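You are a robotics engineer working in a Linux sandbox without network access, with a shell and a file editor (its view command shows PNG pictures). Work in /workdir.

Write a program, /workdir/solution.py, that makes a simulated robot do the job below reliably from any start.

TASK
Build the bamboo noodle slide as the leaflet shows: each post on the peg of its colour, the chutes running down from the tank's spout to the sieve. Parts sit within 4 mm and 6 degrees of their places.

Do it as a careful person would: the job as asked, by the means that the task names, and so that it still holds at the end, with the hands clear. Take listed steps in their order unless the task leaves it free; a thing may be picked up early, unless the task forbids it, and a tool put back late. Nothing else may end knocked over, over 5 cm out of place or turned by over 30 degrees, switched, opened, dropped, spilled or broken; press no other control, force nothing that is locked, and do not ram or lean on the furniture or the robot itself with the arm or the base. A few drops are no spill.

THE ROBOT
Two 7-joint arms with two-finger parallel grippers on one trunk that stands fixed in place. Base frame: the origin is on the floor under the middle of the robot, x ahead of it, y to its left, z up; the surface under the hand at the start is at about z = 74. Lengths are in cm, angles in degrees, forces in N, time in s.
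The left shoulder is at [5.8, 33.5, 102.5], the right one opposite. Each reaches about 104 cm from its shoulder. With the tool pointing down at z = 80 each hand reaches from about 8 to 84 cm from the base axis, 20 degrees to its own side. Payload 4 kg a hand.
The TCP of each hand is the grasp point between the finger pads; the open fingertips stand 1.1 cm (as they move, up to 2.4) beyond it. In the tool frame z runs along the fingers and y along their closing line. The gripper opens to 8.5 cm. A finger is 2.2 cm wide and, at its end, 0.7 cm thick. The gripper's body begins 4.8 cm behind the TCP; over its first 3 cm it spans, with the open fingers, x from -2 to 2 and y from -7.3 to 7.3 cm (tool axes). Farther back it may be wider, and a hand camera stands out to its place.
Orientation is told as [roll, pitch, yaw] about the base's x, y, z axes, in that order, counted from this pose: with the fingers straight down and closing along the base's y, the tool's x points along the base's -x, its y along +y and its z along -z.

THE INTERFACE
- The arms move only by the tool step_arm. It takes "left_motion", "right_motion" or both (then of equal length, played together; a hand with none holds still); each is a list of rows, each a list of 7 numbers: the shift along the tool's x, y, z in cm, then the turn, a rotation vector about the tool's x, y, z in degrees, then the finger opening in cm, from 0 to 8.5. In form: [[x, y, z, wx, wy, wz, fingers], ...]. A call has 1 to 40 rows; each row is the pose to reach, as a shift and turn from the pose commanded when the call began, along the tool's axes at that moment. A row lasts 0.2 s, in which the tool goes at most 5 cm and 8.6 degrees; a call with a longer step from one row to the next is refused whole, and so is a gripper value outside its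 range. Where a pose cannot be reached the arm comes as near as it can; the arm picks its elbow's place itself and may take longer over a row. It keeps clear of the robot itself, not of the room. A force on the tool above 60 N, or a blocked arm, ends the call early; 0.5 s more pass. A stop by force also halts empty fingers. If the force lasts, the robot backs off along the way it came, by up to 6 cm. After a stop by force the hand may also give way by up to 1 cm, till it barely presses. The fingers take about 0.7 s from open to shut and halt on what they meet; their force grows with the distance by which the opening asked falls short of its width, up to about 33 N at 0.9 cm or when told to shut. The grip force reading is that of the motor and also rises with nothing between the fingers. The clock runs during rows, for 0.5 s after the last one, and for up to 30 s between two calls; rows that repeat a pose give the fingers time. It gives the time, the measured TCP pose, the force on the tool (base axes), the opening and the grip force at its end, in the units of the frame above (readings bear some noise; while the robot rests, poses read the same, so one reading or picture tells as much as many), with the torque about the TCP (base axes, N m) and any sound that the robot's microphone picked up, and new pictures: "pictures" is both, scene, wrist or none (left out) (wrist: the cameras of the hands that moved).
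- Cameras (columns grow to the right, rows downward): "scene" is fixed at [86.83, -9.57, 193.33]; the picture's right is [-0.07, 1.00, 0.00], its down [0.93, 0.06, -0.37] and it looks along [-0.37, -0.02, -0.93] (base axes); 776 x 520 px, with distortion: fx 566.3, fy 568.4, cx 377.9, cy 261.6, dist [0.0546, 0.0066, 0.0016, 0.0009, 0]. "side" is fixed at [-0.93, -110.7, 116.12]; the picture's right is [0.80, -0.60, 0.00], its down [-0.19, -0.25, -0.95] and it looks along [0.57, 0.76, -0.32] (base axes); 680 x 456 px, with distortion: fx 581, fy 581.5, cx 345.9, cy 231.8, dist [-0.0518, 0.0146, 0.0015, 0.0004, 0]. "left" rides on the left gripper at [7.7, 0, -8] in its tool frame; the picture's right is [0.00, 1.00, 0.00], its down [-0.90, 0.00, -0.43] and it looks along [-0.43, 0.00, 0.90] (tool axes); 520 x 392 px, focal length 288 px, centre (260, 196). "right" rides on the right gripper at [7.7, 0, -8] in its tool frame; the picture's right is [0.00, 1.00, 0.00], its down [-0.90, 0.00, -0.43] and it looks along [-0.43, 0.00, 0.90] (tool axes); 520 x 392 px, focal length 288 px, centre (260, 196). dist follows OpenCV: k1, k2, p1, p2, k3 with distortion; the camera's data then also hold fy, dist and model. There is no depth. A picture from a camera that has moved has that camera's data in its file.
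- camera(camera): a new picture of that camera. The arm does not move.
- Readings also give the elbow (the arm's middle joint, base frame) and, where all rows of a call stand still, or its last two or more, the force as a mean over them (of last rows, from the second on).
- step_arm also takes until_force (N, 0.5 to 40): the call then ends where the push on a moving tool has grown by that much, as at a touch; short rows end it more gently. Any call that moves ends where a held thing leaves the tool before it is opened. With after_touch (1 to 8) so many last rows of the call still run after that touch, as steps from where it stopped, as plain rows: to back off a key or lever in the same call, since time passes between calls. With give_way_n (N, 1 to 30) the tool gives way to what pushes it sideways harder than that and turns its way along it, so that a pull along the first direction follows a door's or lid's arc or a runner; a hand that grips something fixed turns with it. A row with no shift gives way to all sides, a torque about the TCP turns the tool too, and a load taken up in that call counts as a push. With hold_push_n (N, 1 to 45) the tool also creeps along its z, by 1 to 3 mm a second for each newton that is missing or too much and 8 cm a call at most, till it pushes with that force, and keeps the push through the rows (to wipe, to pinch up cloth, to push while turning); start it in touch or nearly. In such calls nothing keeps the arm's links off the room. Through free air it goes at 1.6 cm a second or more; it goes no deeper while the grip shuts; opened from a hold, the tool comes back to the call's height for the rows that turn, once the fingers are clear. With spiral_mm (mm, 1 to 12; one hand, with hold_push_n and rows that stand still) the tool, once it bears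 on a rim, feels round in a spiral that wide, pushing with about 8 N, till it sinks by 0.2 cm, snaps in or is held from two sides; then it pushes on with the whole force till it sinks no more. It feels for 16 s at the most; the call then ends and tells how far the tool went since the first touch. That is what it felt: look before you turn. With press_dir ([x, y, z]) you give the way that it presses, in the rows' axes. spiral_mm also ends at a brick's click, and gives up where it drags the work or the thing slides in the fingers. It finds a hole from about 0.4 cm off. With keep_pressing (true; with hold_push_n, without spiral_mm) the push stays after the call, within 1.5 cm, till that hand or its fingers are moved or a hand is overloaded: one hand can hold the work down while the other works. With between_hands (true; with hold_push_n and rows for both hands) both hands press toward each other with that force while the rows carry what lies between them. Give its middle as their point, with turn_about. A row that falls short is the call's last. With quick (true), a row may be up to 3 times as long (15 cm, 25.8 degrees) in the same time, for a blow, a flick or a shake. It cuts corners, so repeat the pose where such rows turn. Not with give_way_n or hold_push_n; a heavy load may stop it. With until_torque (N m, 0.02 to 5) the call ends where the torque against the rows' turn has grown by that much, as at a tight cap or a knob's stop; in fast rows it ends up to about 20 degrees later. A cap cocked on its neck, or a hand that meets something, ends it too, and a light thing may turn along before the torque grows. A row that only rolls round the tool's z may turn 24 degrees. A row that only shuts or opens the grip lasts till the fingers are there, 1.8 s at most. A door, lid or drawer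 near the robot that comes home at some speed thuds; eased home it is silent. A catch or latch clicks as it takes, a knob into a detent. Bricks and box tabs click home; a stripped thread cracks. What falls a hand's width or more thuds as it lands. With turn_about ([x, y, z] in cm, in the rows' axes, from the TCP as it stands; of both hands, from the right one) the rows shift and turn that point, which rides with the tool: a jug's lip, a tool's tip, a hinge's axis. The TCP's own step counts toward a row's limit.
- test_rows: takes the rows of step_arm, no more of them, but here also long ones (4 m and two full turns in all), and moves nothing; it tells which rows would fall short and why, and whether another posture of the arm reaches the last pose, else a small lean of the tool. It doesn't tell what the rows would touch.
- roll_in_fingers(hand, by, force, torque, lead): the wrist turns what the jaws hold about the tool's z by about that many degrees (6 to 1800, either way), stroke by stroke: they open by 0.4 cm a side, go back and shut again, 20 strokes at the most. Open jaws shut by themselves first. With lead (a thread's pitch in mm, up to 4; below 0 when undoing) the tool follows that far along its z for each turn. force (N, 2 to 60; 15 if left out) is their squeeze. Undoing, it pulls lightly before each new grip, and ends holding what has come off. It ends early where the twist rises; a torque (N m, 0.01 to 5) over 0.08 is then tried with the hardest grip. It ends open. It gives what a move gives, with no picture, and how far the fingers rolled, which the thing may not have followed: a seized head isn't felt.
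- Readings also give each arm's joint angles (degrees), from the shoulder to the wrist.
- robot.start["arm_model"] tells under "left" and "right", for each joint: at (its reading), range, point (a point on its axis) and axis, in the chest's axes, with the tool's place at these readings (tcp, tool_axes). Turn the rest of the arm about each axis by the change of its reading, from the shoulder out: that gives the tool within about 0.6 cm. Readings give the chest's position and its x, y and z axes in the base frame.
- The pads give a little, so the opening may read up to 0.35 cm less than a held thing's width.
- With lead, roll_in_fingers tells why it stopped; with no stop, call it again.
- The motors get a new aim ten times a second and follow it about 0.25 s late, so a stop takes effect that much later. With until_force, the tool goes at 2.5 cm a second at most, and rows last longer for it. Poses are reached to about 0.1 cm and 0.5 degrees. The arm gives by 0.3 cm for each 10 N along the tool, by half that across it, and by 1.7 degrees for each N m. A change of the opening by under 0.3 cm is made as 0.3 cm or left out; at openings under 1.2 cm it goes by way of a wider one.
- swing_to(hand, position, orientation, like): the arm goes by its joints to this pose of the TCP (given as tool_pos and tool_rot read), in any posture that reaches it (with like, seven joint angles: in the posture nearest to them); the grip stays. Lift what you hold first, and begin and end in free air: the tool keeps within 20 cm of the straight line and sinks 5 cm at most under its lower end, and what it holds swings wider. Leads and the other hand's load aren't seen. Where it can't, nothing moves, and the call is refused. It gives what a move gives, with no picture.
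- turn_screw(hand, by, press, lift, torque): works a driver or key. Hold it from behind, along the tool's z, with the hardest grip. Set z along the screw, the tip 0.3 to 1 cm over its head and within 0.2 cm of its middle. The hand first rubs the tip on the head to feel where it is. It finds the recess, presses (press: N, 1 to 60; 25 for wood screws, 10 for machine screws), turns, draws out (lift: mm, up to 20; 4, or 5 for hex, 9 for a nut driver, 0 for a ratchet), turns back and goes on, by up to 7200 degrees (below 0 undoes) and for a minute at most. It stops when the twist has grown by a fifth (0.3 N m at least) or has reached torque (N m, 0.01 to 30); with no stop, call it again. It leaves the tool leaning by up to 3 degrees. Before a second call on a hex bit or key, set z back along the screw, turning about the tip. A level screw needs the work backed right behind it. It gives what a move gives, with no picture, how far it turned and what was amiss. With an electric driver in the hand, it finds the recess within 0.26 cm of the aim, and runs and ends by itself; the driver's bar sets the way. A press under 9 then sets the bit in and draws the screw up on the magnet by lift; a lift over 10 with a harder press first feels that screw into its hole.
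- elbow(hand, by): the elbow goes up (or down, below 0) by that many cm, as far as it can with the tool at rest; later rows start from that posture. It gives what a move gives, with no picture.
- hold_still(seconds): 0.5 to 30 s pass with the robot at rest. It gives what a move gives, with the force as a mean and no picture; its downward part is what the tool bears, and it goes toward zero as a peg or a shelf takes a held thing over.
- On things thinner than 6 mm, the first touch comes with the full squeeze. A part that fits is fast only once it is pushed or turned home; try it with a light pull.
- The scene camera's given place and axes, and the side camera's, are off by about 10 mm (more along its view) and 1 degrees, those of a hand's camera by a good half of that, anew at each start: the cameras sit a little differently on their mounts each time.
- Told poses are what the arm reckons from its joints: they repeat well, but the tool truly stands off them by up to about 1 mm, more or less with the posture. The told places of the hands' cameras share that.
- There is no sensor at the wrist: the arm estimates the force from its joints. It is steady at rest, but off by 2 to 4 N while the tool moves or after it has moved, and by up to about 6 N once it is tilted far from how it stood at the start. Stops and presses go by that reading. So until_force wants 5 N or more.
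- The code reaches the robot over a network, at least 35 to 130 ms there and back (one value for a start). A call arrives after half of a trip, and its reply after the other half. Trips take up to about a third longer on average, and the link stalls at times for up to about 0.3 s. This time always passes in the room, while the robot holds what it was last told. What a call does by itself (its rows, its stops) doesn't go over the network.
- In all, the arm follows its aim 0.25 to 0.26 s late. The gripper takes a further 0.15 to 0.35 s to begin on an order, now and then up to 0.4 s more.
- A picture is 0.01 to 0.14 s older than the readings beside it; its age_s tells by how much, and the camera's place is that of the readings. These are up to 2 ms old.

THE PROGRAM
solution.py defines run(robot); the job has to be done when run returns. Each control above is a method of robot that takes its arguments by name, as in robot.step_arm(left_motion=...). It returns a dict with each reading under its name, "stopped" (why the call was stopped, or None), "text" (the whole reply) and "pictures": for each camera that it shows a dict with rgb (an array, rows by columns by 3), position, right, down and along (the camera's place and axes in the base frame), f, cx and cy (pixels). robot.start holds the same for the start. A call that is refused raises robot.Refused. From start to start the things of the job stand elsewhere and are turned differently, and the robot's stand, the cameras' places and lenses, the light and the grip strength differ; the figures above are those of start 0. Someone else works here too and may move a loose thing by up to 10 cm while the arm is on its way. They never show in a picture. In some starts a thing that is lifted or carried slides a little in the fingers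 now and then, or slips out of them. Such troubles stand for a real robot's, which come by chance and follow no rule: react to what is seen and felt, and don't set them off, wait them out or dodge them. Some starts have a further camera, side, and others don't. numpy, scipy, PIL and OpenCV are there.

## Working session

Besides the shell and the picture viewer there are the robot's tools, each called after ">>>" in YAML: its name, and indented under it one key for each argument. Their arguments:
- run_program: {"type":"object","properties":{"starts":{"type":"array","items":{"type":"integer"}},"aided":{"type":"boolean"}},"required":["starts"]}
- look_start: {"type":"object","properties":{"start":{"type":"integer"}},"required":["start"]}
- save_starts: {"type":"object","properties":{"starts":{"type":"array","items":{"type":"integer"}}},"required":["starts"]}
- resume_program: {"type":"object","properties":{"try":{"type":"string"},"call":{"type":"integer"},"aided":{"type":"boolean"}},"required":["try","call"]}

Start 0 reads:
time_s: 0.0
left_tool_pos: [47.8, 25.88, 106.13]
left_tool_rot: [0.0, -0.1, 0.0]
left_contact_force: [0.0, 0.0, 0.0]
left_torque: [0.0, 0.0, 0.0]
left_gripper_width: 8.51
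left_grip_force: 0.0
left_joint angles: [-24.3, 22.8, -50.3, 83.7, 17.6, 81.6, 153.7]
left_elbow: [20.1, 40.21, 141.49]
right_tool_pos: [53.63, -8.78, 102.28]
right_tool_rot: [0.0, -0.1, 0.0]
right_contact_force: [0.0, 0.0, 0.0]
right_torque: [0.0, 0.0, 0.0]
right_gripper_width: 8.51
right_grip_force: 0.1
right_joint angles: [10.7, 35.5, -31.6, 66.1, 18.0, 82.9, 140.4]
right_elbow: [29.88, -29.1, 136.89]
chest position: [-0.01, 0.02, 102.48]
chest axes: [[1.0, 0.0, 0.0], [0.0, 1.0, 0.0], [0.0, 0.0, 1.0]]
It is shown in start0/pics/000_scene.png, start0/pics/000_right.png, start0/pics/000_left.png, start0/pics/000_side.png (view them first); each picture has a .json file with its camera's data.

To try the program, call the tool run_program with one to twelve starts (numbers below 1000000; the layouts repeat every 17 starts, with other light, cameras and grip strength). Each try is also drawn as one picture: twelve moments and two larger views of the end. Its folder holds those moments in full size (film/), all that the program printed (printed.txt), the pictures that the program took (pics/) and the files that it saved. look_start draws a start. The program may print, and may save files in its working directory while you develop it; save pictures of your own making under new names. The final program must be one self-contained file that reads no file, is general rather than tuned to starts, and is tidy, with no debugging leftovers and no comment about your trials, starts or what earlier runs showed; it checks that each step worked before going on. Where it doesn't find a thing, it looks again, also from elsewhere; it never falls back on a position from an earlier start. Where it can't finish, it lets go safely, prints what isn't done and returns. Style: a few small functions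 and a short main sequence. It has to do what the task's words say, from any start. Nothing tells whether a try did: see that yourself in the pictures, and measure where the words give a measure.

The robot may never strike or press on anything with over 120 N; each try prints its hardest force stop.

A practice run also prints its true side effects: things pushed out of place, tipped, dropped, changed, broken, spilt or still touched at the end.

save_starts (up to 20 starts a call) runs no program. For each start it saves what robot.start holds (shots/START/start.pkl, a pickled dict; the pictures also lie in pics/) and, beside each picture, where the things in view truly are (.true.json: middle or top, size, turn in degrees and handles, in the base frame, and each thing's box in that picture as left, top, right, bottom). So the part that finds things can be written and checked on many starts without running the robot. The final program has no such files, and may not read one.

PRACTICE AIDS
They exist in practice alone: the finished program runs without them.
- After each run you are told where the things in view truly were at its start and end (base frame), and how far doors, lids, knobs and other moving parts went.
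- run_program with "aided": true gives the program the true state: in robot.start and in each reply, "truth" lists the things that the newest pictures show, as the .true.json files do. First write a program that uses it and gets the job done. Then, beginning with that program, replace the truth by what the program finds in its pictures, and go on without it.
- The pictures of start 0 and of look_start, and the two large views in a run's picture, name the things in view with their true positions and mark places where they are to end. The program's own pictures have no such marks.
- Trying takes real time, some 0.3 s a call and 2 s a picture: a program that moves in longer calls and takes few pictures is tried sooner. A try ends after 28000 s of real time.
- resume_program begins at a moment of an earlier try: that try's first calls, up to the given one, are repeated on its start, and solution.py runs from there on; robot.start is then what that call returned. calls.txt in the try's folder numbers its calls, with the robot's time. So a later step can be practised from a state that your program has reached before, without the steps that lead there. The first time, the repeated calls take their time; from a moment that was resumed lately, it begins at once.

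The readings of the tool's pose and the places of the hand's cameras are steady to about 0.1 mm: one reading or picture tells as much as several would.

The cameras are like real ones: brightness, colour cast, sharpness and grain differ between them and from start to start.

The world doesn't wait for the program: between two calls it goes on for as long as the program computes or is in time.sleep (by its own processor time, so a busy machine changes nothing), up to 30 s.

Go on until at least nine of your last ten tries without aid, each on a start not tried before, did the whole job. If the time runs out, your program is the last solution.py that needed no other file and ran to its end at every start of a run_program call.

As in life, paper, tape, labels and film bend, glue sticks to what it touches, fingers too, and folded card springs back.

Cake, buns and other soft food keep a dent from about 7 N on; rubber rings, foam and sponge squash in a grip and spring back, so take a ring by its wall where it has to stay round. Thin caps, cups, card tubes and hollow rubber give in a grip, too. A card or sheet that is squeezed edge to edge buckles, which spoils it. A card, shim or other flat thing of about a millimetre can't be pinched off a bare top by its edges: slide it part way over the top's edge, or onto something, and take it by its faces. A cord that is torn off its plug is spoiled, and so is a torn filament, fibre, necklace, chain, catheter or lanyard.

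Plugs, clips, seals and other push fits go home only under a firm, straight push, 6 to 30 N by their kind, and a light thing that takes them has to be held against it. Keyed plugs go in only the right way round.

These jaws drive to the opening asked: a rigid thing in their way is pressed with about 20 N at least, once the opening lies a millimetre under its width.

```bash
cd /workdir; ls -laR . | head -50; cat start0/pics/*.json; nproc; free -g
```

```text
.:
total 16
drwxr-xr-x  4 agent agent 4096 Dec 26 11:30 .
drwxr-xr-x 22 root  root  4096 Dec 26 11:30 ..
drwxr-xr-x  2 agent agent 4096 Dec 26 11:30 pics
drwxr-xr-x  3 agent agent 4096 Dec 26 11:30 start0

./pics:
total 8
drwxr-xr-x 2 agent agent 4096 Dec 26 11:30 .
drwxr-xr-x 4 agent agent 4096 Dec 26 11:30 ..

./start0:
total 12
drwxr-xr-x 3 agent agent 4096 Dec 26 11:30 .
drwxr-xr-x 4 agent agent 4096 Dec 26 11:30 ..
drwxr-xr-x 2 agent agent 4096 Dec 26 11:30 pics

./start0/pics:
total 1588
drwxr-xr-x 2 agent agent   4096 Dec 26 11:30 .
drwxr-xr-x 3 agent agent   4096 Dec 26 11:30 ..
-rw-r--r-- 1 agent agent    189 Jan  1  1970 000_left.json
-rw-r--r-- 1 agent agent 276660 Jan  1  1970 000_left.png
-rw-r--r-- 1 agent agent    192 Jan  1  1970 000_right.json
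-rw-r--r-- 1 agent agent 298963 Jan  1  1970 000_right.png
-rw-r--r-- 1 agent agent    273 Jan  1  1970 000_scene.json
-rw-r--r-- 1 agent agent 618805 Jan  1  1970 000_scene.png
-rw-r--r-- 1 agent agent    274 Jan  1  1970 000_side.json
-rw-r--r-- 1 agent agent 400260 Jan  1  1970 000_side.png
{"position": [40.05, 25.94, 114.18], "right": [-0.0, 1.0, 0.0006], "down": [0.902, -0.0003, 0.4317], "along": [0.4317, 0.0006, -0.902], "f": 288.3, "cx": 260.0, "cy": 196.0, "age_s": 0.053}{"position": [45.94, -8.67, 110.24], "right": [0.0011, 1.0, -0.0007], "down": [0.902, -0.0007, 0.4319], "along": [0.4319, -0.0011, -0.902], "f": 288.3, "cx": 260.0, "cy": 196.0, "age_s": 0.03}{"position": [86.83, -9.57, 193.33], "right": [-0.0652, 0.9979, 0.0], "down": [0.9265, 0.0605, -0.3714], "along": [-0.3706, -0.0242, -0.9285], "f": 566.3, "cx": 377.9, "cy": 261.6, "fy": 568.4, "dist": [0.0546, 0.0066, 0.0016, 0.0009, 0], "model": "radial", "age_s": 0.047}{"position": [-0.93, -110.7, 116.12], "right": [0.7994, -0.6008, 0.0], "down": [-0.1908, -0.2538, -0.9483], "along": [0.5697, 0.758, -0.3175], "f": 581.0, "cx": 345.9, "cy": 231.8, "fy": 581.5, "dist": [-0.0518, 0.0146, 0.0015, 0.0004, 0], "model": "radial", "age_s": 0.055}2
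               total        used        free      shared  buff/cache   available
Mem:               3           0           3           0           0           3
Swap:              0           0           0
```

View /workdir/start0/pics/000_scene.png

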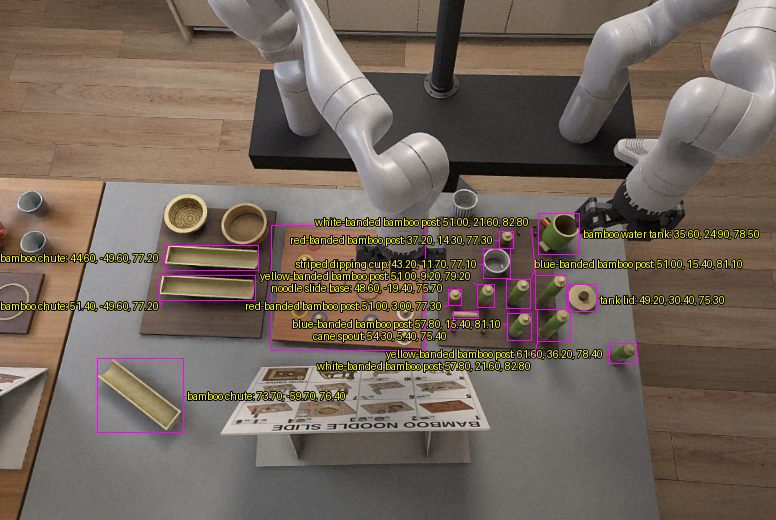

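View /workdir/start0/pics/000_right.png

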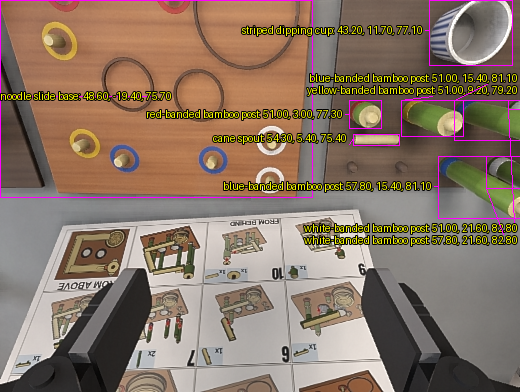

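View /workdir/start0/pics/000_left.png

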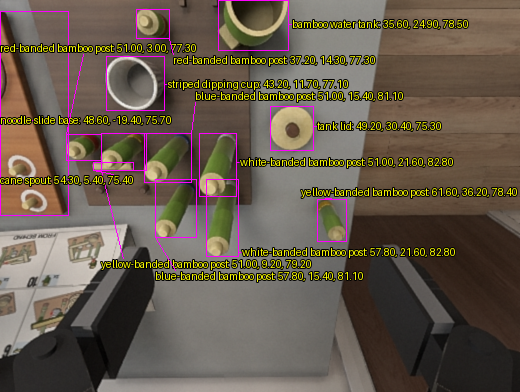

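View /workdir/start0/pics/000_side.png

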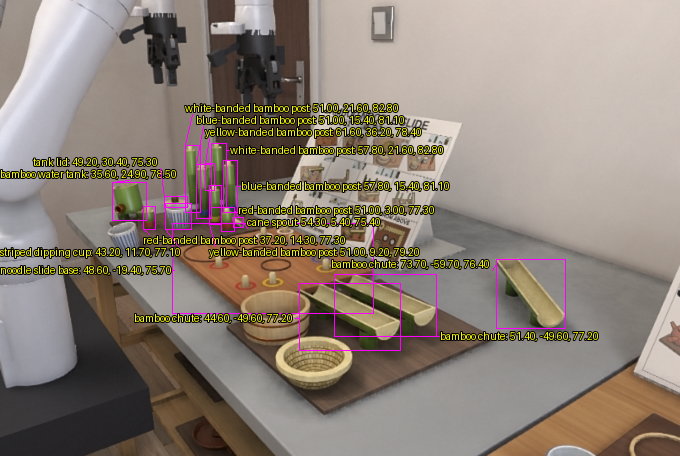

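>>> save_starts:
  starts: [0,1,2,3,4,5,6,7,8,9,10,11,12,13,14,15,16]

```text
shots/0: start.pkl, pics/000_scene.true.json, pics/000_right.true.json, pics/000_left.true.json, pics/000_side.true.json
shots/1: start.pkl, pics/000_scene.true.json, pics/000_right.true.json, pics/000_left.true.json, pics/000_side.true.json
shots/2: start.pkl, pics/000_scene.true.json, pics/000_right.true.json, pics/000_left.true.json, pics/000_side.true.json
shots/3: start.pkl, pics/000_scene.true.json, pics/000_right.true.json, pics/000_left.true.json, pics/000_side.true.json
shots/4: start.pkl, pics/000_scene.true.json, pics/000_right.true.json, pics/000_left.true.json, pics/000_side.true.json
shots/5: start.pkl, pics/000_scene.true.json, pics/000_right.true.json, pics/000_left.true.json, pics/000_side.true.json
shots/6: start.pkl, pics/000_scene.true.json, pics/000_right.true.json, pics/000_left.true.json, pics/000_side.true.json
shots/7: start.pkl, pics/000_scene.true.json, pics/000_right.true.json, pics/000_left.true.json, pics/000_side.true.json
shots/8: start.pkl, pics/000_scene.true.json, pics/000_right.true.json, pics/000_left.true.json, pics/000_side.true.json
shots/9: start.pkl, pics/000_scene.true.json, pics/000_right.true.json, pics/000_left.true.json, pics/000_side.true.json
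shots/10: start.pkl, pics/000_scene.true.json, pics/000_right.true.json, pics/000_left.true.json, pics/000_side.true.json
shots/11: start.pkl, pics/000_scene.true.json, pics/000_right.true.json, pics/000_left.true.json, pics/000_side.true.json
shots/12: start.pkl, pics/000_scene.true.json, pics/000_right.true.json, pics/000_left.true.json, pics/000_side.true.json
shots/13: start.pkl, pics/000_scene.true.json, pics/000_right.true.json, pics/000_left.true.json, pics/000_side.true.json
shots/14: start.pkl, pics/000_scene.true.json, pics/000_right.true.json, pics/000_left.true.json, pics/000_side.true.json
shots/15: start.pkl, pics/000_scene.true.json, pics/000_right.true.json, pics/000_left.true.json, pics/000_side.true.json
shots/16: start.pkl, pics/000_scene.true.json, pics/000_right.true.json, pics/000_left.true.json, pics/000_side.true.json
```

```bash
cd /workdir; ls -R . | head -60; python3 -c "import numpy, scipy, cv2, PIL; print(numpy.__version__, scipy.__version__, cv2.__version__, PIL.__version__)"; python3 --version; pip list 2>/dev/null | head -50
```

```text
.:
pics
shots
start0

./pics:

./shots:
0
1
10
11
12
13
14
15
16
2
3
4
5
6
7
8
9

./shots/0:
pics
start.pkl

./shots/0/pics:
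000_left.json
000_left.png
000_left.true.json
000_right.json
000_right.png
000_right.true.json
000_scene.json
000_scene.png
000_scene.true.json
000_side.json
000_side.png
000_side.true.json

./shots/1:
pics
start.pkl

./shots/1/pics:
000_left.json
000_left.png
000_left.true.json
000_right.json
000_right.png
000_right.true.json
000_scene.json
000_scene.png
000_scene.true.json
000_side.json
000_side.png
2.3.5 1.16.1 4.12.0 12.3.0
Python 3.13.15
```

```bash
cd /workdir; cat shots/0/pics/000_scene.true.json; echo; cat shots/0/pics/000_side.true.json | head -c 1500; echo; python3 -c "
import pickle
d=pickle.load(open('shots/0/start.pkl','rb'))
for k,v in d.items():
    if k!='pictures': print(k, ':', v)
print({k:{kk:(vv if kk!='rgb' else vv.shape) for kk,vv in v.items()} for k,v in d['pictures'].items()})
"
```

```text
{"time_s": 0.0, "things": [{"name": "noodle slide base", "centre": [48.6, -19.4, 75.7], "size": [31.6, 26.4, 3.4], "yaw": -91.0, "tilt": 0, "foot_top_z": [74.0, 77.4], "box": [271, 225, 425, 350]}, {"name": "red-banded bamboo post", "centre": [51.0, 3.0, 77.3], "size": [2.4, 2.4, 5.0], "yaw": -90.0, "tilt": 0, "foot_top_z": [74.8, 79.8], "box": [448, 289, 461, 305]}, {"name": "red-banded bamboo post", "centre": [37.2, 14.3, 77.3], "size": [2.4, 2.4, 5.0], "yaw": -138.0, "tilt": 0, "foot_top_z": [74.8, 79.8], "box": [499, 231, 513, 248]}, {"name": "yellow-banded bamboo post", "centre": [51.0, 9.2, 79.2], "size": [2.4, 2.4, 8.8], "yaw": -90.0, "tilt": 0, "foot_top_z": [74.8, 83.6], "box": [477, 284, 494, 307]}, {"name": "yellow-banded bamboo post", "centre": [61.6, 36.2, 78.4], "size": [2.4, 2.4, 8.8], "yaw": -4.0, "tilt": 0, "foot_top_z": [74.0, 82.8], "box": [609, 343, 636, 363]}, {"name": "blue-banded bamboo post", "centre": [51.0, 15.4, 81.1], "size": [2.4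, 2.4, 12.6], "yaw": -90.0, "tilt": 0, "foot_top_z": [74.8, 87.4], "box": [506, 279, 530, 308]}, {"name": "blue-banded bamboo post", "centre": [57.8, 15.4, 81.1], "size": [2.4, 2.4, 12.6], "yaw": -90.0, "tilt": 0, "foot_top_z": [74.8, 87.4], "box": [507, 313, 531, 340]}, {"name": "white-banded bamboo post", "centre": [51.0, 21.6, 82.8], "size": [2.4, 2.4, 16.0], "yaw": -90.0, "tilt": 0, "foot_top_z": [74.8, 90.8], "box": [535, 275, 566, 309]}, {"name": "white-banded bamboo post", "centre": [57.8, 21.6, 82.8], "size": [2.4, 2.4, 16.0], "yaw": -90.0, "tilt": 0, "foot_top_z": [74.8, 90.8], "box": [537, 309, 570, 341]}, {"name": "bamboo chute", "centre": [44.6, -49.6, 77.2], "size": [19.0, 4.2, 4.9], "yaw": 90.0, "tilt": 0, "foot_top_z": [74.8, 79.7], "box": [164, 245, 258, 270]}, {"name": "bamboo chute", "centre": [51.4, -49.6, 77.2], "size": [19.0, 4.2, 4.9], "yaw": 90.0, "tilt": 0, "foot_top_z": [74.8, 79.7], "box": [159, 275, 255, 300]}, {"name": "bamboo chute", "centre": [73.7, -59.7, 76.4], "size": [19.0, 4.2, 4.9], "yaw": -122.0, "tilt": 0, "foot_top_z": [74.0, 78.9], "box": [97, 358, 183, 432]}, {"name": "bamboo water tank", "centre": [35.6, 24.9, 78.5], "size": [7.4, 7.7, 8.0], "yaw": -142.0, "tilt": 9, "foot_top_z": [74.0, 83.1], "box": [538, 213, 579, 254]}, {"name": "cane spout", "centre": [54.3, 5.4, 75.4], "size": [5.2, 1.2, 1.2], "yaw": -91.0, "tilt": 18, "foot_top_z": [74.6, 76.2], "box": [453, 311, 478, 318]}, {"name": "tank lid", "centre": [49.2, 30.4, 75.3], "size": [5.8, 5.8, 2.6], "yaw": -135.0, "tilt": 0, "foot_top_z": [74.0, 76.6], "box": [568, 284, 596, 311]}, {"name": "striped dipping cup", "centre": [43.2, 11.7, 77.1], "size": [5.6, 5.6, 4.6], "yaw": -90.0, "tilt": 0, "foot_top_z": [74.8, 79.4], "box": [483, 248, 510, 278]}]}
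{"time_s": 0.0, "things": [{"name": "noodle slide base", "centre": [48.6, -19.4, 75.7], "size": [31.6, 26.4, 3.4], "yaw": -91.0, "tilt": 0, "foot_top_z": [74.0, 77.4], "box": [172, 223, 373, 313]}, {"name": "red-banded bamboo post", "centre": [51.0, 3.0, 77.3], "size": [2.4, 2.4, 5.0], "yaw": -90.0, "tilt": 0, "foot_top_z": [74.8, 79.8], "box": [221, 207, 234, 231]}, {"name": "red-banded bamboo post", "centre": [37.2, 14.3, 77.3], "size": [2.4, 2.4, 5.0], "yaw": -138.0, "tilt": 0, "foot_top_z": [74.8, 79.8], "box": [143, 206, 155, 229]}, {"name": "yellow-banded bamboo post", "centre": [51.0, 9.2, 79.2], "size": [2.4, 2.4, 8.8], "yaw": -90.0, "tilt": 0, "foot_top_z": [74.8, 83.6], "box": [209, 185, 221, 224]}, {"name": "yellow-banded bamboo post", "centre": [61.6, 36.2, 78.4], "size": [2.4, 2.4, 8.8], "yaw": -4.0, "tilt": 0, "foot_top_z": [74.0, 82.8], "box": [205, 163, 214, 190]}, {"name": "blue-banded bamboo post", "centre": [51.0, 15.4, 81.1], "size": [2.4, 2.4, 12.6], "yaw": -90.0, "tilt": 0, "foot_top_z": [74.8, 87.4], "box": [196, 164, 211, 218]}, {"name": "blue-banded bamboo post", "centre": [57.8, 15.4, 81.1], "size": [2.4, 2.4, 12.6], "yaw": -90.0, "tilt": 0, "foot_top_z": [74.8, 87.4], "box": [223, 160, 237, 212]}, {"name": "white-banded bamboo post", "centre": [51.0, 21.6, 82.8], "size": [2.4, 2.4, 16.0], "yaw": -90.0, "tilt": 0, "foot_top_z": [74.8, 90.8], "box": [185, 145, 200, 212]}, {"name": "white-banded bamboo post", "centre": [57.8, 21.6, 82.8], "size": [2.4,
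stopped : None
text : time_s: 0.0
left_tool_pos: [47.8, 25.88, 106.13]
left_tool_rot: [0.0, -0.1, 0.0]
left_contact_force: [0.0, 0.0, 0.0]
left_torque: [0.0, 0.0, 0.0]
left_gripper_width: 8.51
left_grip_force: 0.0
left_joint angles: [-24.3, 22.8, -50.3, 83.7, 17.6, 81.6, 153.7]
left_elbow: [20.1, 40.21, 141.49]
right_tool_pos: [53.63, -8.78, 102.28]
right_tool_rot: [0.0, -0.1, 0.0]
right_contact_force: [0.0, 0.0, 0.0]
right_torque: [0.0, 0.0, 0.0]
right_gripper_width: 8.51
right_grip_force: 0.1
right_joint angles: [10.7, 35.5, -31.6, 66.1, 18.0, 82.9, 140.4]
right_elbow: [29.88, -29.1, 136.89]
chest position: [-0.01, 0.02, 102.48]
chest axes: [[1.0, 0.0, 0.0], [0.0, 1.0, 0.0], [0.0, 0.0, 1.0]]
time_s : 0.0
left_tool_pos : [47.8, 25.88, 106.13]
left_tool_rot : [0.0, -0.1, 0.0]
left_contact_force : [0.0, 0.0, 0.0]
left_torque : [0.0, 0.0, 0.0]
left_gripper_width : 8.51
left_grip_force : 0.0
left_joint angles : [-24.3, 22.8, -50.3, 83.7, 17.6, 81.6, 153.7]
left_elbow : [20.1, 40.21, 141.49]
right_tool_pos : [53.63, -8.78, 102.28]
right_tool_rot : [0.0, -0.1, 0.0]
right_contact_force : [0.0, 0.0, 0.0]
right_torque : [0.0, 0.0, 0.0]
right_gripper_width : 8.51
right_grip_force : 0.1
right_joint angles : [10.7, 35.5, -31.6, 66.1, 18.0, 82.9, 140.4]
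right_elbow : [29.88, -29.1, 136.89]
chest position : [-0.01, 0.02, 102.48]
chest axes : [[1.0, 0.0, 0.0], [0.0, 1.0, 0.0], [0.0, 0.0, 1.0]]
arm_model : {'left': {'at': [-24.34, 22.79, -50.28, 83.72, 17.59, 81.58, 153.72], 'range': [[-175.0, 175.0], [-126.0, 126.0], [-175.0, 175.0], [2.0, 145.0], [-175.0, 175.0], [-117.0, 117.0], [-175.0, 175.0]], 'point': [[6.0, 33.0, -12.84], [5.78, 33.49, 0.0], [12.94, 37.43, 19.4], [20.12, 40.23, 38.98], [38.37, 30.55, 36.15], [47.76, 25.89, 34.61], [47.78, 25.89, 17.86]], 'axis': [[0.0, 0.0, -1.0], [-0.4122, 0.9111, 0.0], [0.3529, 0.1596, 0.922], [0.3828, 0.8745, -0.2979], [0.8873, -0.4378, -0.1452], [0.4426, 0.8967, 0.0011], [0.0016, 0.0004, -1.0]], 'slides': [False, False, False, False, False, False, False], 'tcp': [47.8, 25.89, 3.66], 'tool_axes': [[-1.0, -0.0001, -0.0016], [-0.0001, 1.0, 0.0004], [0.0016, 0.0004, -1.0]]}, 'right': {'at': [10.71, 35.55, -31.59, 66.09, 17.98, 82.87, 140.37], 'range': [[-175.0, 175.0], [-126.0, 126.0], [-175.0, 175.0], [2.0, 145.0], [-175.0, 175.0], [-117.0, 117.0], [-175.0, 175.0]], 'point': [[6.0, -33.0, -12.84], [6.1, -33.53, 0.0], [18.24, -31.88, 17.12], [29.89, -29.12, 34.43], [45.46, -15.47, 32.06], [53.56, -8.76, 30.76], [53.58, -8.75, 14.01]], 'axis': [[0.0, 0.0, 1.0], [-0.1859, 0.9826, 0.0], [-0.5712, -0.1081, -0.8137], [-0.5772, 0.7577, 0.3045], [-0.7651, -0.6321, 0.1229], [-0.6371, 0.7707, -0.0019], [-0.0022, 0.0007, 1.0]], 'slides': [False, False, False, False, False, False, False], 'tcp': [53.61, -8.76, -0.19], 'tool_axes': [[-1.0, 0.0008, -0.0022], [0.0008, 1.0, -0.0007], [0.0022, -0.0007, -1.0]]}}
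{'scene': {'position': array([ 86.83,  -9.57, 193.33]), 'right': array([-0.0652,  0.9979,  0.    ]), 'down': array([ 0.9265,  0.0605, -0.3714]), 'along': array([-0.3706, -0.0242, -0.9285]), 'f': 566.3, 'cx': 377.9, 'cy': 261.6, 'fy': 568.4, 'dist': array([0.0546, 0.0066, 0.0016, 0.0009, 0.    ]), 'model': 'radial', 'age_s': 0.047, 'rgb': (520, 776, 3)}, 'right': {'position': array([ 45.94,  -8.67, 110.24]), 'right': array([ 1.1e-03,  1.0e+00, -7.0e-04]), 'down': array([ 9.020e-01, -7.000e-04,  4.319e-01]), 'along': array([ 0.4319, -0.0011, -0.902 ]), 'f': 288.3, 'cx': 260.0, 'cy': 196.0, 'age_s': 0.03, 'rgb': (392, 520, 3)}, 'left': {'position': array([ 40.05,  25.94, 114.18]), 'right': array([-0.e+00,  1.e+00,  6.e-04]), 'down': array([ 9.020e-01, -3.000e-04,  4.317e-01]), 'along': array([ 4.317e-01,  6.000e-04, -9.020e-01]), 'f': 288.3, 'cx': 260.0, 'cy': 196.0, 'age_s': 0.053, 'rgb': (392, 520, 3)}, 'side': {'position': array([  -0.93, -110.7 ,  116.12]), 'right': array([ 0.7994, -0.6008,  0.    ]), 'down': array([-0.1908, -0.2538, -0.9483]), 'along': array([ 0.5697,  0.758 , -0.3175]), 'f': 581.0, 'cx': 345.9, 'cy': 231.8, 'fy': 581.5, 'dist': array([-0.0518,  0.0146,  0.0015,  0.0004,  0.    ]), 'model': 'radial', 'age_s': 0.055, 'rgb': (456, 680, 3)}}
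```

View /workdir/shots/0/pics/000_scene.png

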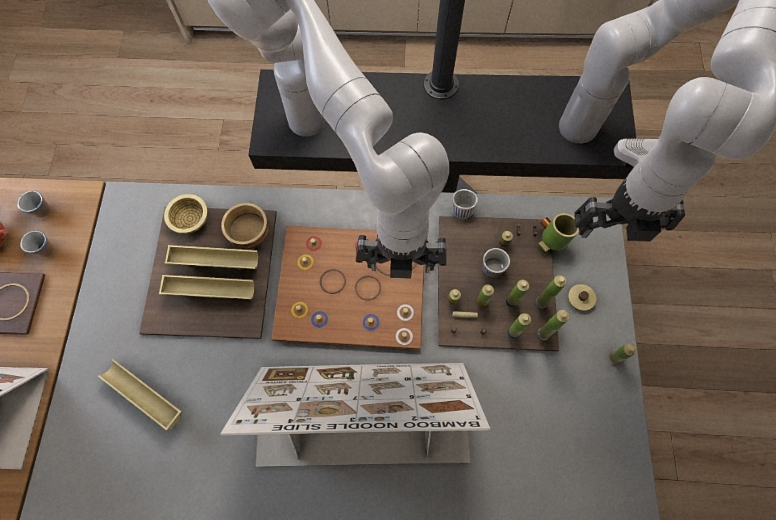

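```bash
cd /workdir; mkdir -p v; python3 -c "
import cv2, numpy as np
for g in range(5):
    ims=[]
    for s in range(4*g,4*g+4):
        if s<17:
            im=cv2.imread(f'shots/{s}/pics/000_scene.png'); print(s, im.shape)
            im=cv2.resize(im,(776,520))
            cv2.putText(im,str(s),(10,30),0,1,(0,0,255),2)
        else: im=np.zeros((520,776,3),np.uint8)
        ims.append(im)
    cv2.imwrite(f'v/m{g}.png',np.vstack([np.hstack(ims[:2]),np.hstack(ims[2:])]))
"
python3 -c "
import json,glob
for s in range(17):
    seen={}
    for f in glob.glob(f'shots/{s}/pics/*.true.json'):
        for t in json.load(open(f))['things']:
            seen[(t['name'],tuple(t['centre']))]=t
    print('---',s)
    for k in sorted(seen):
        t=seen[k]; print('  ',t['name'],t['centre'],t['size'],t['yaw'],t['tilt'],t['foot_top_z'], {a:b for a,b in t.items() if a not in ('name','centre','size','yaw','tilt','foot_top_z','box')} or '')
" > v/truth.txt; head -120 v/truth.txt
```

```text
0 (520, 776, 3)
1 (520, 776, 3)
2 (520, 776, 3)
3 (520, 776, 3)
4 (520, 776, 3)
5 (520, 776, 3)
6 (520, 776, 3)
7 (520, 776, 3)
8 (520, 776, 3)
9 (520, 776, 3)
10 (520, 776, 3)
11 (520, 776, 3)
12 (520, 776, 3)
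13 (520, 776, 3)
14 (520, 776, 3)
15 (520, 776, 3)
16 (520, 776, 3)
--- 0
   bamboo chute [44.6, -49.6, 77.2] [19.0, 4.2, 4.9] 90.0 0 [74.8, 79.7] 
   bamboo chute [51.4, -49.6, 77.2] [19.0, 4.2, 4.9] 90.0 0 [74.8, 79.7] 
   bamboo chute [73.7, -59.7, 76.4] [19.0, 4.2, 4.9] -122.0 0 [74.0, 78.9] 
   bamboo water tank [35.6, 24.9, 78.5] [7.4, 7.7, 8.0] -142.0 9 [74.0, 83.1] 
   blue-banded bamboo post [51.0, 15.4, 81.1] [2.4, 2.4, 12.6] -90.0 0 [74.8, 87.4] 
   blue-banded bamboo post [57.8, 15.4, 81.1] [2.4, 2.4, 12.6] -90.0 0 [74.8, 87.4] 
   cane spout [54.3, 5.4, 75.4] [5.2, 1.2, 1.2] -91.0 18 [74.6, 76.2] 
   noodle slide base [48.6, -19.4, 75.7] [31.6, 26.4, 3.4] -91.0 0 [74.0, 77.4] 
   red-banded bamboo post [37.2, 14.3, 77.3] [2.4, 2.4, 5.0] -138.0 0 [74.8, 79.8] 
   red-banded bamboo post [51.0, 3.0, 77.3] [2.4, 2.4, 5.0] -90.0 0 [74.8, 79.8] 
   striped dipping cup [43.2, 11.7, 77.1] [5.6, 5.6, 4.6] -90.0 0 [74.8, 79.4] 
   tank lid [49.2, 30.4, 75.3] [5.8, 5.8, 2.6] -135.0 0 [74.0, 76.6] 
   white-banded bamboo post [51.0, 21.6, 82.8] [2.4, 2.4, 16.0] -90.0 0 [74.8, 90.8] 
   white-banded bamboo post [57.8, 21.6, 82.8] [2.4, 2.4, 16.0] -90.0 0 [74.8, 90.8] 
   yellow-banded bamboo post [51.0, 9.2, 79.2] [2.4, 2.4, 8.8] -90.0 0 [74.8, 83.6] 
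   yellow-banded bamboo post [61.6, 36.2, 78.4] [2.4, 2.4, 8.8] -4.0 0 [74.0, 82.8] 
--- 1
   bamboo chute [47.2, -54.1, 77.2] [19.0, 4.2, 4.9] 90.0 0 [74.8, 79.7] 
   bamboo chute [54.0, -54.1, 77.2] [19.0, 4.2, 4.9] 90.0 0 [74.8, 79.7] 
   bamboo chute [60.8, -54.1, 77.2] [19.0, 4.2, 4.9] -90.0 0 [74.8, 79.7] 
   bamboo water tank [60.2, 26.8, 78.0] [7.4, 7.7, 8.0] 53.0 0 [74.0, 82.0] 
   blue-banded bamboo post [51.0, 10.4, 81.1] [2.4, 2.4, 12.6] -90.0 0 [74.8, 87.4] 
   blue-banded bamboo post [57.8, 10.4, 81.1] [2.4, 2.4, 12.6] -90.0 0 [74.8, 87.4] 
   cane spout [26.7, 16.7, 74.6] [5.2, 1.2, 1.2] 113.0 54 [73.7, 75.4] 
   noodle slide base [50.6, -24.8, 75.7] [31.6, 26.4, 3.4] -89.0 0 [74.0, 77.4] 
   red-banded bamboo post [51.0, -2.0, 77.3] [2.4, 2.4, 5.0] -90.0 0 [74.8, 79.8] 
   red-banded bamboo post [55.5, -4.5, 77.3] [2.4, 2.4, 5.0] 112.0 0 [74.8, 79.8] 
   striped dipping cup [45.5, 9.0, 77.1] [5.6, 5.6, 4.6] -179.0 0 [74.8, 79.4] 
   tank lid [35.2, 6.7, 76.1] [5.8, 5.8, 2.6] -90.0 0 [74.8, 77.4] 
   white-banded bamboo post [51.0, 16.6, 82.8] [2.4, 2.4, 16.0] -90.0 0 [74.8, 90.8] 
   white-banded bamboo post [57.8, 16.6, 82.8] [2.4, 2.4, 16.0] -90.0 0 [74.8, 90.8] 
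   yellow-banded bamboo post [28.3, 11.4, 78.4] [2.4, 2.4, 8.8] 20.0 0 [74.0, 82.8] 
   yellow-banded bamboo post [51.0, 4.2, 79.2] [2.4, 2.4, 8.8] -90.0 0 [74.8, 83.6] 
--- 2
   bamboo chute [42.3, -40.5, 77.2] [19.0, 4.2, 4.9] 83.0 0 [74.8, 79.7] 
   bamboo chute [49.0, -41.3, 77.2] [19.0, 4.2, 4.9] 83.0 0 [74.8, 79.7] 
   bamboo chute [63.1, -46.5, 75.7] [19.0, 4.2, 4.9] 72.0 79 [73.1, 78.4] 
   bamboo water tank [44.1, 40.6, 78.0] [7.4, 7.7, 8.0] -121.0 0 [74.0, 82.0] 
   blue-banded bamboo post [46.0, 25.4, 81.1] [2.4, 2.4, 12.6] -90.0 0 [74.8, 87.4] 
   blue-banded bamboo post [52.8, 25.4, 81.1] [2.4, 2.4, 12.6] -90.0 0 [74.8, 87.4] 
   cane spout [50.1, 12.3, 75.4] [5.2, 1.2, 1.2] 107.0 18 [74.6, 76.2] 
   noodle slide base [41.9, -8.5, 75.7] [31.6, 26.4, 3.4] -90.0 0 [74.0, 77.4] 
   red-banded bamboo post [46.0, 13.0, 77.3] [2.4, 2.4, 5.0] -90.0 0 [74.8, 79.8] 
   red-banded bamboo post [65.2, 33.0, 76.5] [2.4, 2.4, 5.0] 56.0 0 [74.0, 79.0] 
   striped dipping cup [38.8, 19.4, 77.1] [5.6, 5.6, 4.6] 11.0 0 [74.8, 79.4] 
   tank lid [32.0, 41.9, 75.3] [5.8, 5.8, 2.6] -159.0 0 [74.0, 76.6] 
   white-banded bamboo post [46.0, 31.6, 82.8] [2.4, 2.4, 16.0] -90.0 0 [74.8, 90.8] 
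   white-banded bamboo post [52.8, 31.6, 82.8] [2.4, 2.4, 16.0] -90.0 0 [74.8, 90.8] 
   yellow-banded bamboo post [23.9, 23.3, 78.4] [2.4, 2.4, 8.8] 105.0 0 [74.0, 82.8] 
   yellow-banded bamboo post [46.0, 19.2, 79.2] [2.4, 2.4, 8.8] -90.0 0 [74.8, 83.6] 
--- 3
   bamboo chute [45.9, -54.2, 77.2] [19.0, 4.2, 4.9] 89.0 0 [74.8, 79.7] 
   bamboo chute [52.6, -54.3, 77.2] [19.0, 4.2, 4.9] 89.0 0 [74.8, 79.7] 
   bamboo chute [59.4, -54.5, 77.2] [19.0, 4.2, 4.9] -91.0 0 [74.8, 79.7] 
   bamboo water tank [40.5, 29.1, 78.0] [7.4, 7.7, 8.0] 58.0 0 [74.0, 82.0] 
   blue-banded bamboo post [51.0, 10.4, 81.1] [2.4, 2.4, 12.6] -90.0 0 [74.8, 87.4] 
   blue-banded bamboo post [57.8, 10.4, 81.1] [2.4, 2.4, 12.6] -90.0 0 [74.8, 87.4] 
   cane spout [44.2, 14.5, 75.4] [5.2, 1.2, 1.2] 33.0 18 [74.6, 76.2] 
   noodle slide base [49.2, -23.6, 75.7] [31.6, 26.4, 3.4] -90.0 0 [74.0, 77.4] 
   red-banded bamboo post [33.5, 0.4, 77.3] [2.4, 2.4, 5.0] -140.0 0 [74.8, 79.8] 
   red-banded bamboo post [51.0, -2.0, 77.3] [2.4, 2.4, 5.0] -90.0 0 [74.8, 79.8] 
   striped dipping cup [43.2, 6.7, 77.1] [5.6, 5.6, 4.6] -90.0 0 [74.8, 79.4] 
   tank lid [35.2, 6.7, 76.1] [5.8, 5.8, 2.6] -90.0 0 [74.8, 77.4] 
   white-banded bamboo post [51.0, 16.6, 82.8] [2.4, 2.4, 16.0] -90.0 0 [74.8, 90.8] 
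   white-banded bamboo post [57.8, 16.6, 82.8] [2.4, 2.4, 16.0] -90.0 0 [74.8, 90.8] 
   yellow-banded bamboo post [51.0, 4.2, 79.2] [2.4, 2.4, 8.8] -90.0 0 [74.8, 83.6] 
   yellow-banded bamboo post [63.7, 23.0, 78.4] [2.4, 2.4, 8.8] -44.0 0 [74.0, 82.8] 
--- 4
   bamboo chute [47.3, -41.1, 77.2] [19.0, 4.2, 4.9] 87.0 0 [74.8, 79.7] 
   bamboo chute [54.1, -41.4, 77.2] [19.0, 4.2, 4.9] 87.0 0 [74.8, 79.7] 
   bamboo chute [60.9, -41.7, 77.2] [19.0, 4.2, 4.9] -93.0 0 [74.8, 79.7] 
   bamboo water tank [45.2, 39.7, 78.0] [7.4, 7.7, 8.0] 5.0 0 [74.0, 82.0] 
   blue-banded bamboo post [51.0, 25.4, 81.1] [2.4, 2.4, 12.6] -90.0 0 [74.8, 87.4] 
   blue-banded bamboo post [57.8, 25.4, 81.1] [2.4, 2.4, 12.6] -90.0 0 [74.8, 87.4] 
   cane spout [64.1, 34.0, 74.6] [5.2, 1.2, 1.2] 153.0 171 [73.9, 75.3] 
   noodle slide base [43.6, -9.3, 75.7] [31.6, 26.4, 3.4] -87.0 0 [74.0, 77.4] 
   red-banded bamboo post [35.3, 33.6, 77.3] [2.4, 2.4, 5.0] 88.0 0 [74.8, 79.8] 
   red-banded bamboo post [47.6, 11.9, 77.3] [2.4, 2.4, 5.0] 151.0 0 [74.8, 79.8] 
   striped dipping cup [43.2, 21.7, 77.1] [5.6, 5.6, 4.6] -90.0 0 [74.8, 79.4] 
   tank lid [29.0, 29.1, 75.7] [5.8, 5.8, 2.6] 1.0 12 [73.9, 77.6] 
   white-banded bamboo post [51.0, 31.6, 82.8] [2.4, 2.4, 16.0] -90.0 0 [74.8, 90.8] 
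   white-banded bamboo post [57.8, 31.6, 82.8] [2.4, 2.4, 16.0] -90.0 0 [74.8, 90.8] 
   yellow-banded bamboo post [32.6, 14.9, 79.2] [2.4, 2.4, 8.8] -164.0 0 [74.8, 83.6] 
   yellow-banded bamboo post [51.0, 19.2, 79.2] [2.4, 2.4, 8.8] -90.0 0 [74.8, 83.6] 
--- 5
   bamboo chute [45.0, -55.8, 77.2] [19.0, 4.2, 4.9] 91.0 0 [74.8, 79.7] 
   bamboo chute [51.8, -55.8, 77.2] [19.0, 4.2, 4.9] 91.0 0 [74.8, 79.7] 
   bamboo chute [59.7, -54.1, 77.2] [19.0, 4.2, 4.9] 92.0 0 [74.8, 79.7] 
   bamboo water tank [44.2, 25.2, 78.0] [7.4, 7.7, 8.0] -25.0 0 [74.0, 82.0] 
   blue-banded bamboo post [51.0, 10.4, 81.1] [2.4, 2.4, 12.6] -90.0 0 [74.8, 87.4] 
   blue-banded bamboo post [57.8, 10.4, 81.1] [2.4, 2.4, 12.6] -90.0 0 [74.8, 87.4] 
   cane spout [54.5, 17.7, 75.4] [5.2, 1.2, 1.2] -91.0 18 [74.6, 76.2] 
   noodle slide base [49.2, -23.3, 75.7] [31.6, 26.4, 3.4] -90.0 0 [74.0, 77.4] 
   red-banded bamboo post [45.5, -2.3, 77.3] [2.4, 2.4, 5.0] 47.0 0 [74.8, 79.8] 
   red-banded bamboo post [56.7, 1.4, 77.3] [2.4, 2.4, 5.0] 12.0 0 [74.8, 79.8] 
   striped dipping cup [43.2, 6.7, 77.1] [5.6, 5.6, 4.6] -90.0 0 [74.8, 79.4] 
   tank lid [30.4, 1.7, 76.0] [5.8, 5.8, 2.6] 107.0 20 [73.5, 78.5] 
   white-banded bamboo post [51.0, 16.6, 82.8] [2.4, 2.4, 16.0] -90.0 0 [74.8, 90.8] 
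   white-banded bamboo post [57.8, 16.6, 82.8] [2.4, 2.4, 16.0] -90.0 0 [74.8, 90.8] 
   yellow-banded bamboo post [44.5, 12.4, 79.2] [2.4, 2.4, 8.8] 74.0 0 [74.8, 83.6] 
   yellow-banded bamboo post [62.5, 28.0, 78.4] [2.4, 2.4, 8.8] -22.0 0 [74.0, 82.8] 
--- 6
   bamboo chute [46.9, -55.1, 77.2] [19.0, 4.2, 4.9] 92.0 0 [74.8, 79.7] 
   bamboo chute [53.7, -54.8, 77.2] [19.0, 4.2, 4.9] 92.0 0 [74.8, 79.7] 
   bamboo chute [60.5, -54.6, 77.2] [19.0, 4.2, 4.9] -88.0 0 [74.8, 79.7] 
   bamboo water tank [39.5, 21.9, 78.5] [7.4, 7.7, 8.0] -4.0 8 [74.0, 83.1] 
   blue-banded bamboo post [51.0, 10.4, 81.1] [2.4, 2.4, 12.6] -90.0 0 [74.8, 87.4] 
   blue-banded bamboo post [57.8, 10.4, 81.1] [2.4, 2.4, 12.6] -90.0 0 [74.8, 87.4] 
   cane spout [63.5, 23.6, 74.6] [5.2, 1.2, 1.2] 13.0 171 [73.9, 75.3] 
   noodle slide base [46.6, -23.3, 75.7] [31.6, 26.4, 3.4] -90.0 0 [74.0, 77.4] 
   red-banded bamboo post [33.0, 22.4, 75.2] [2.4, 2.4, 5.0] -3.0 91 [73.7, 76.7] 
   red-banded bamboo post [47.5, -2.7, 77.3] [2.4, 2.4, 5.0] 106.0 0 [74.8, 79.8] 
   striped dipping cup [40.7, 2.6, 77.1] [5.6, 5.6, 4.6] 171.0 0 [74.8, 79.4] 
   tank lid [55.0, 25.6, 75.3] [5.8, 5.8, 2.6] 148.0 0 [74.0, 76.6] 
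   white-banded bamboo post [51.0, 16.6, 82.8] [2.4, 2.4, 16.0] -90.0 0 [74.8, 90.8] 
   white-banded bamboo post [57.8, 16.6, 82.8] [2.4, 2.4, 16.0] -90.0 0 [74.8, 90.8] 
   yellow-banded bamboo post [51.0, 4.2, 79.2] [2.4, 2.4, 8.8] -90.0 0 [74.8, 83.6] 
   yellow-banded bamboo post [74.9, 17.2, 78.4] [2.4, 2.4, 8.8] -128.0 0 [74.0, 82.8] 
--- 7
```

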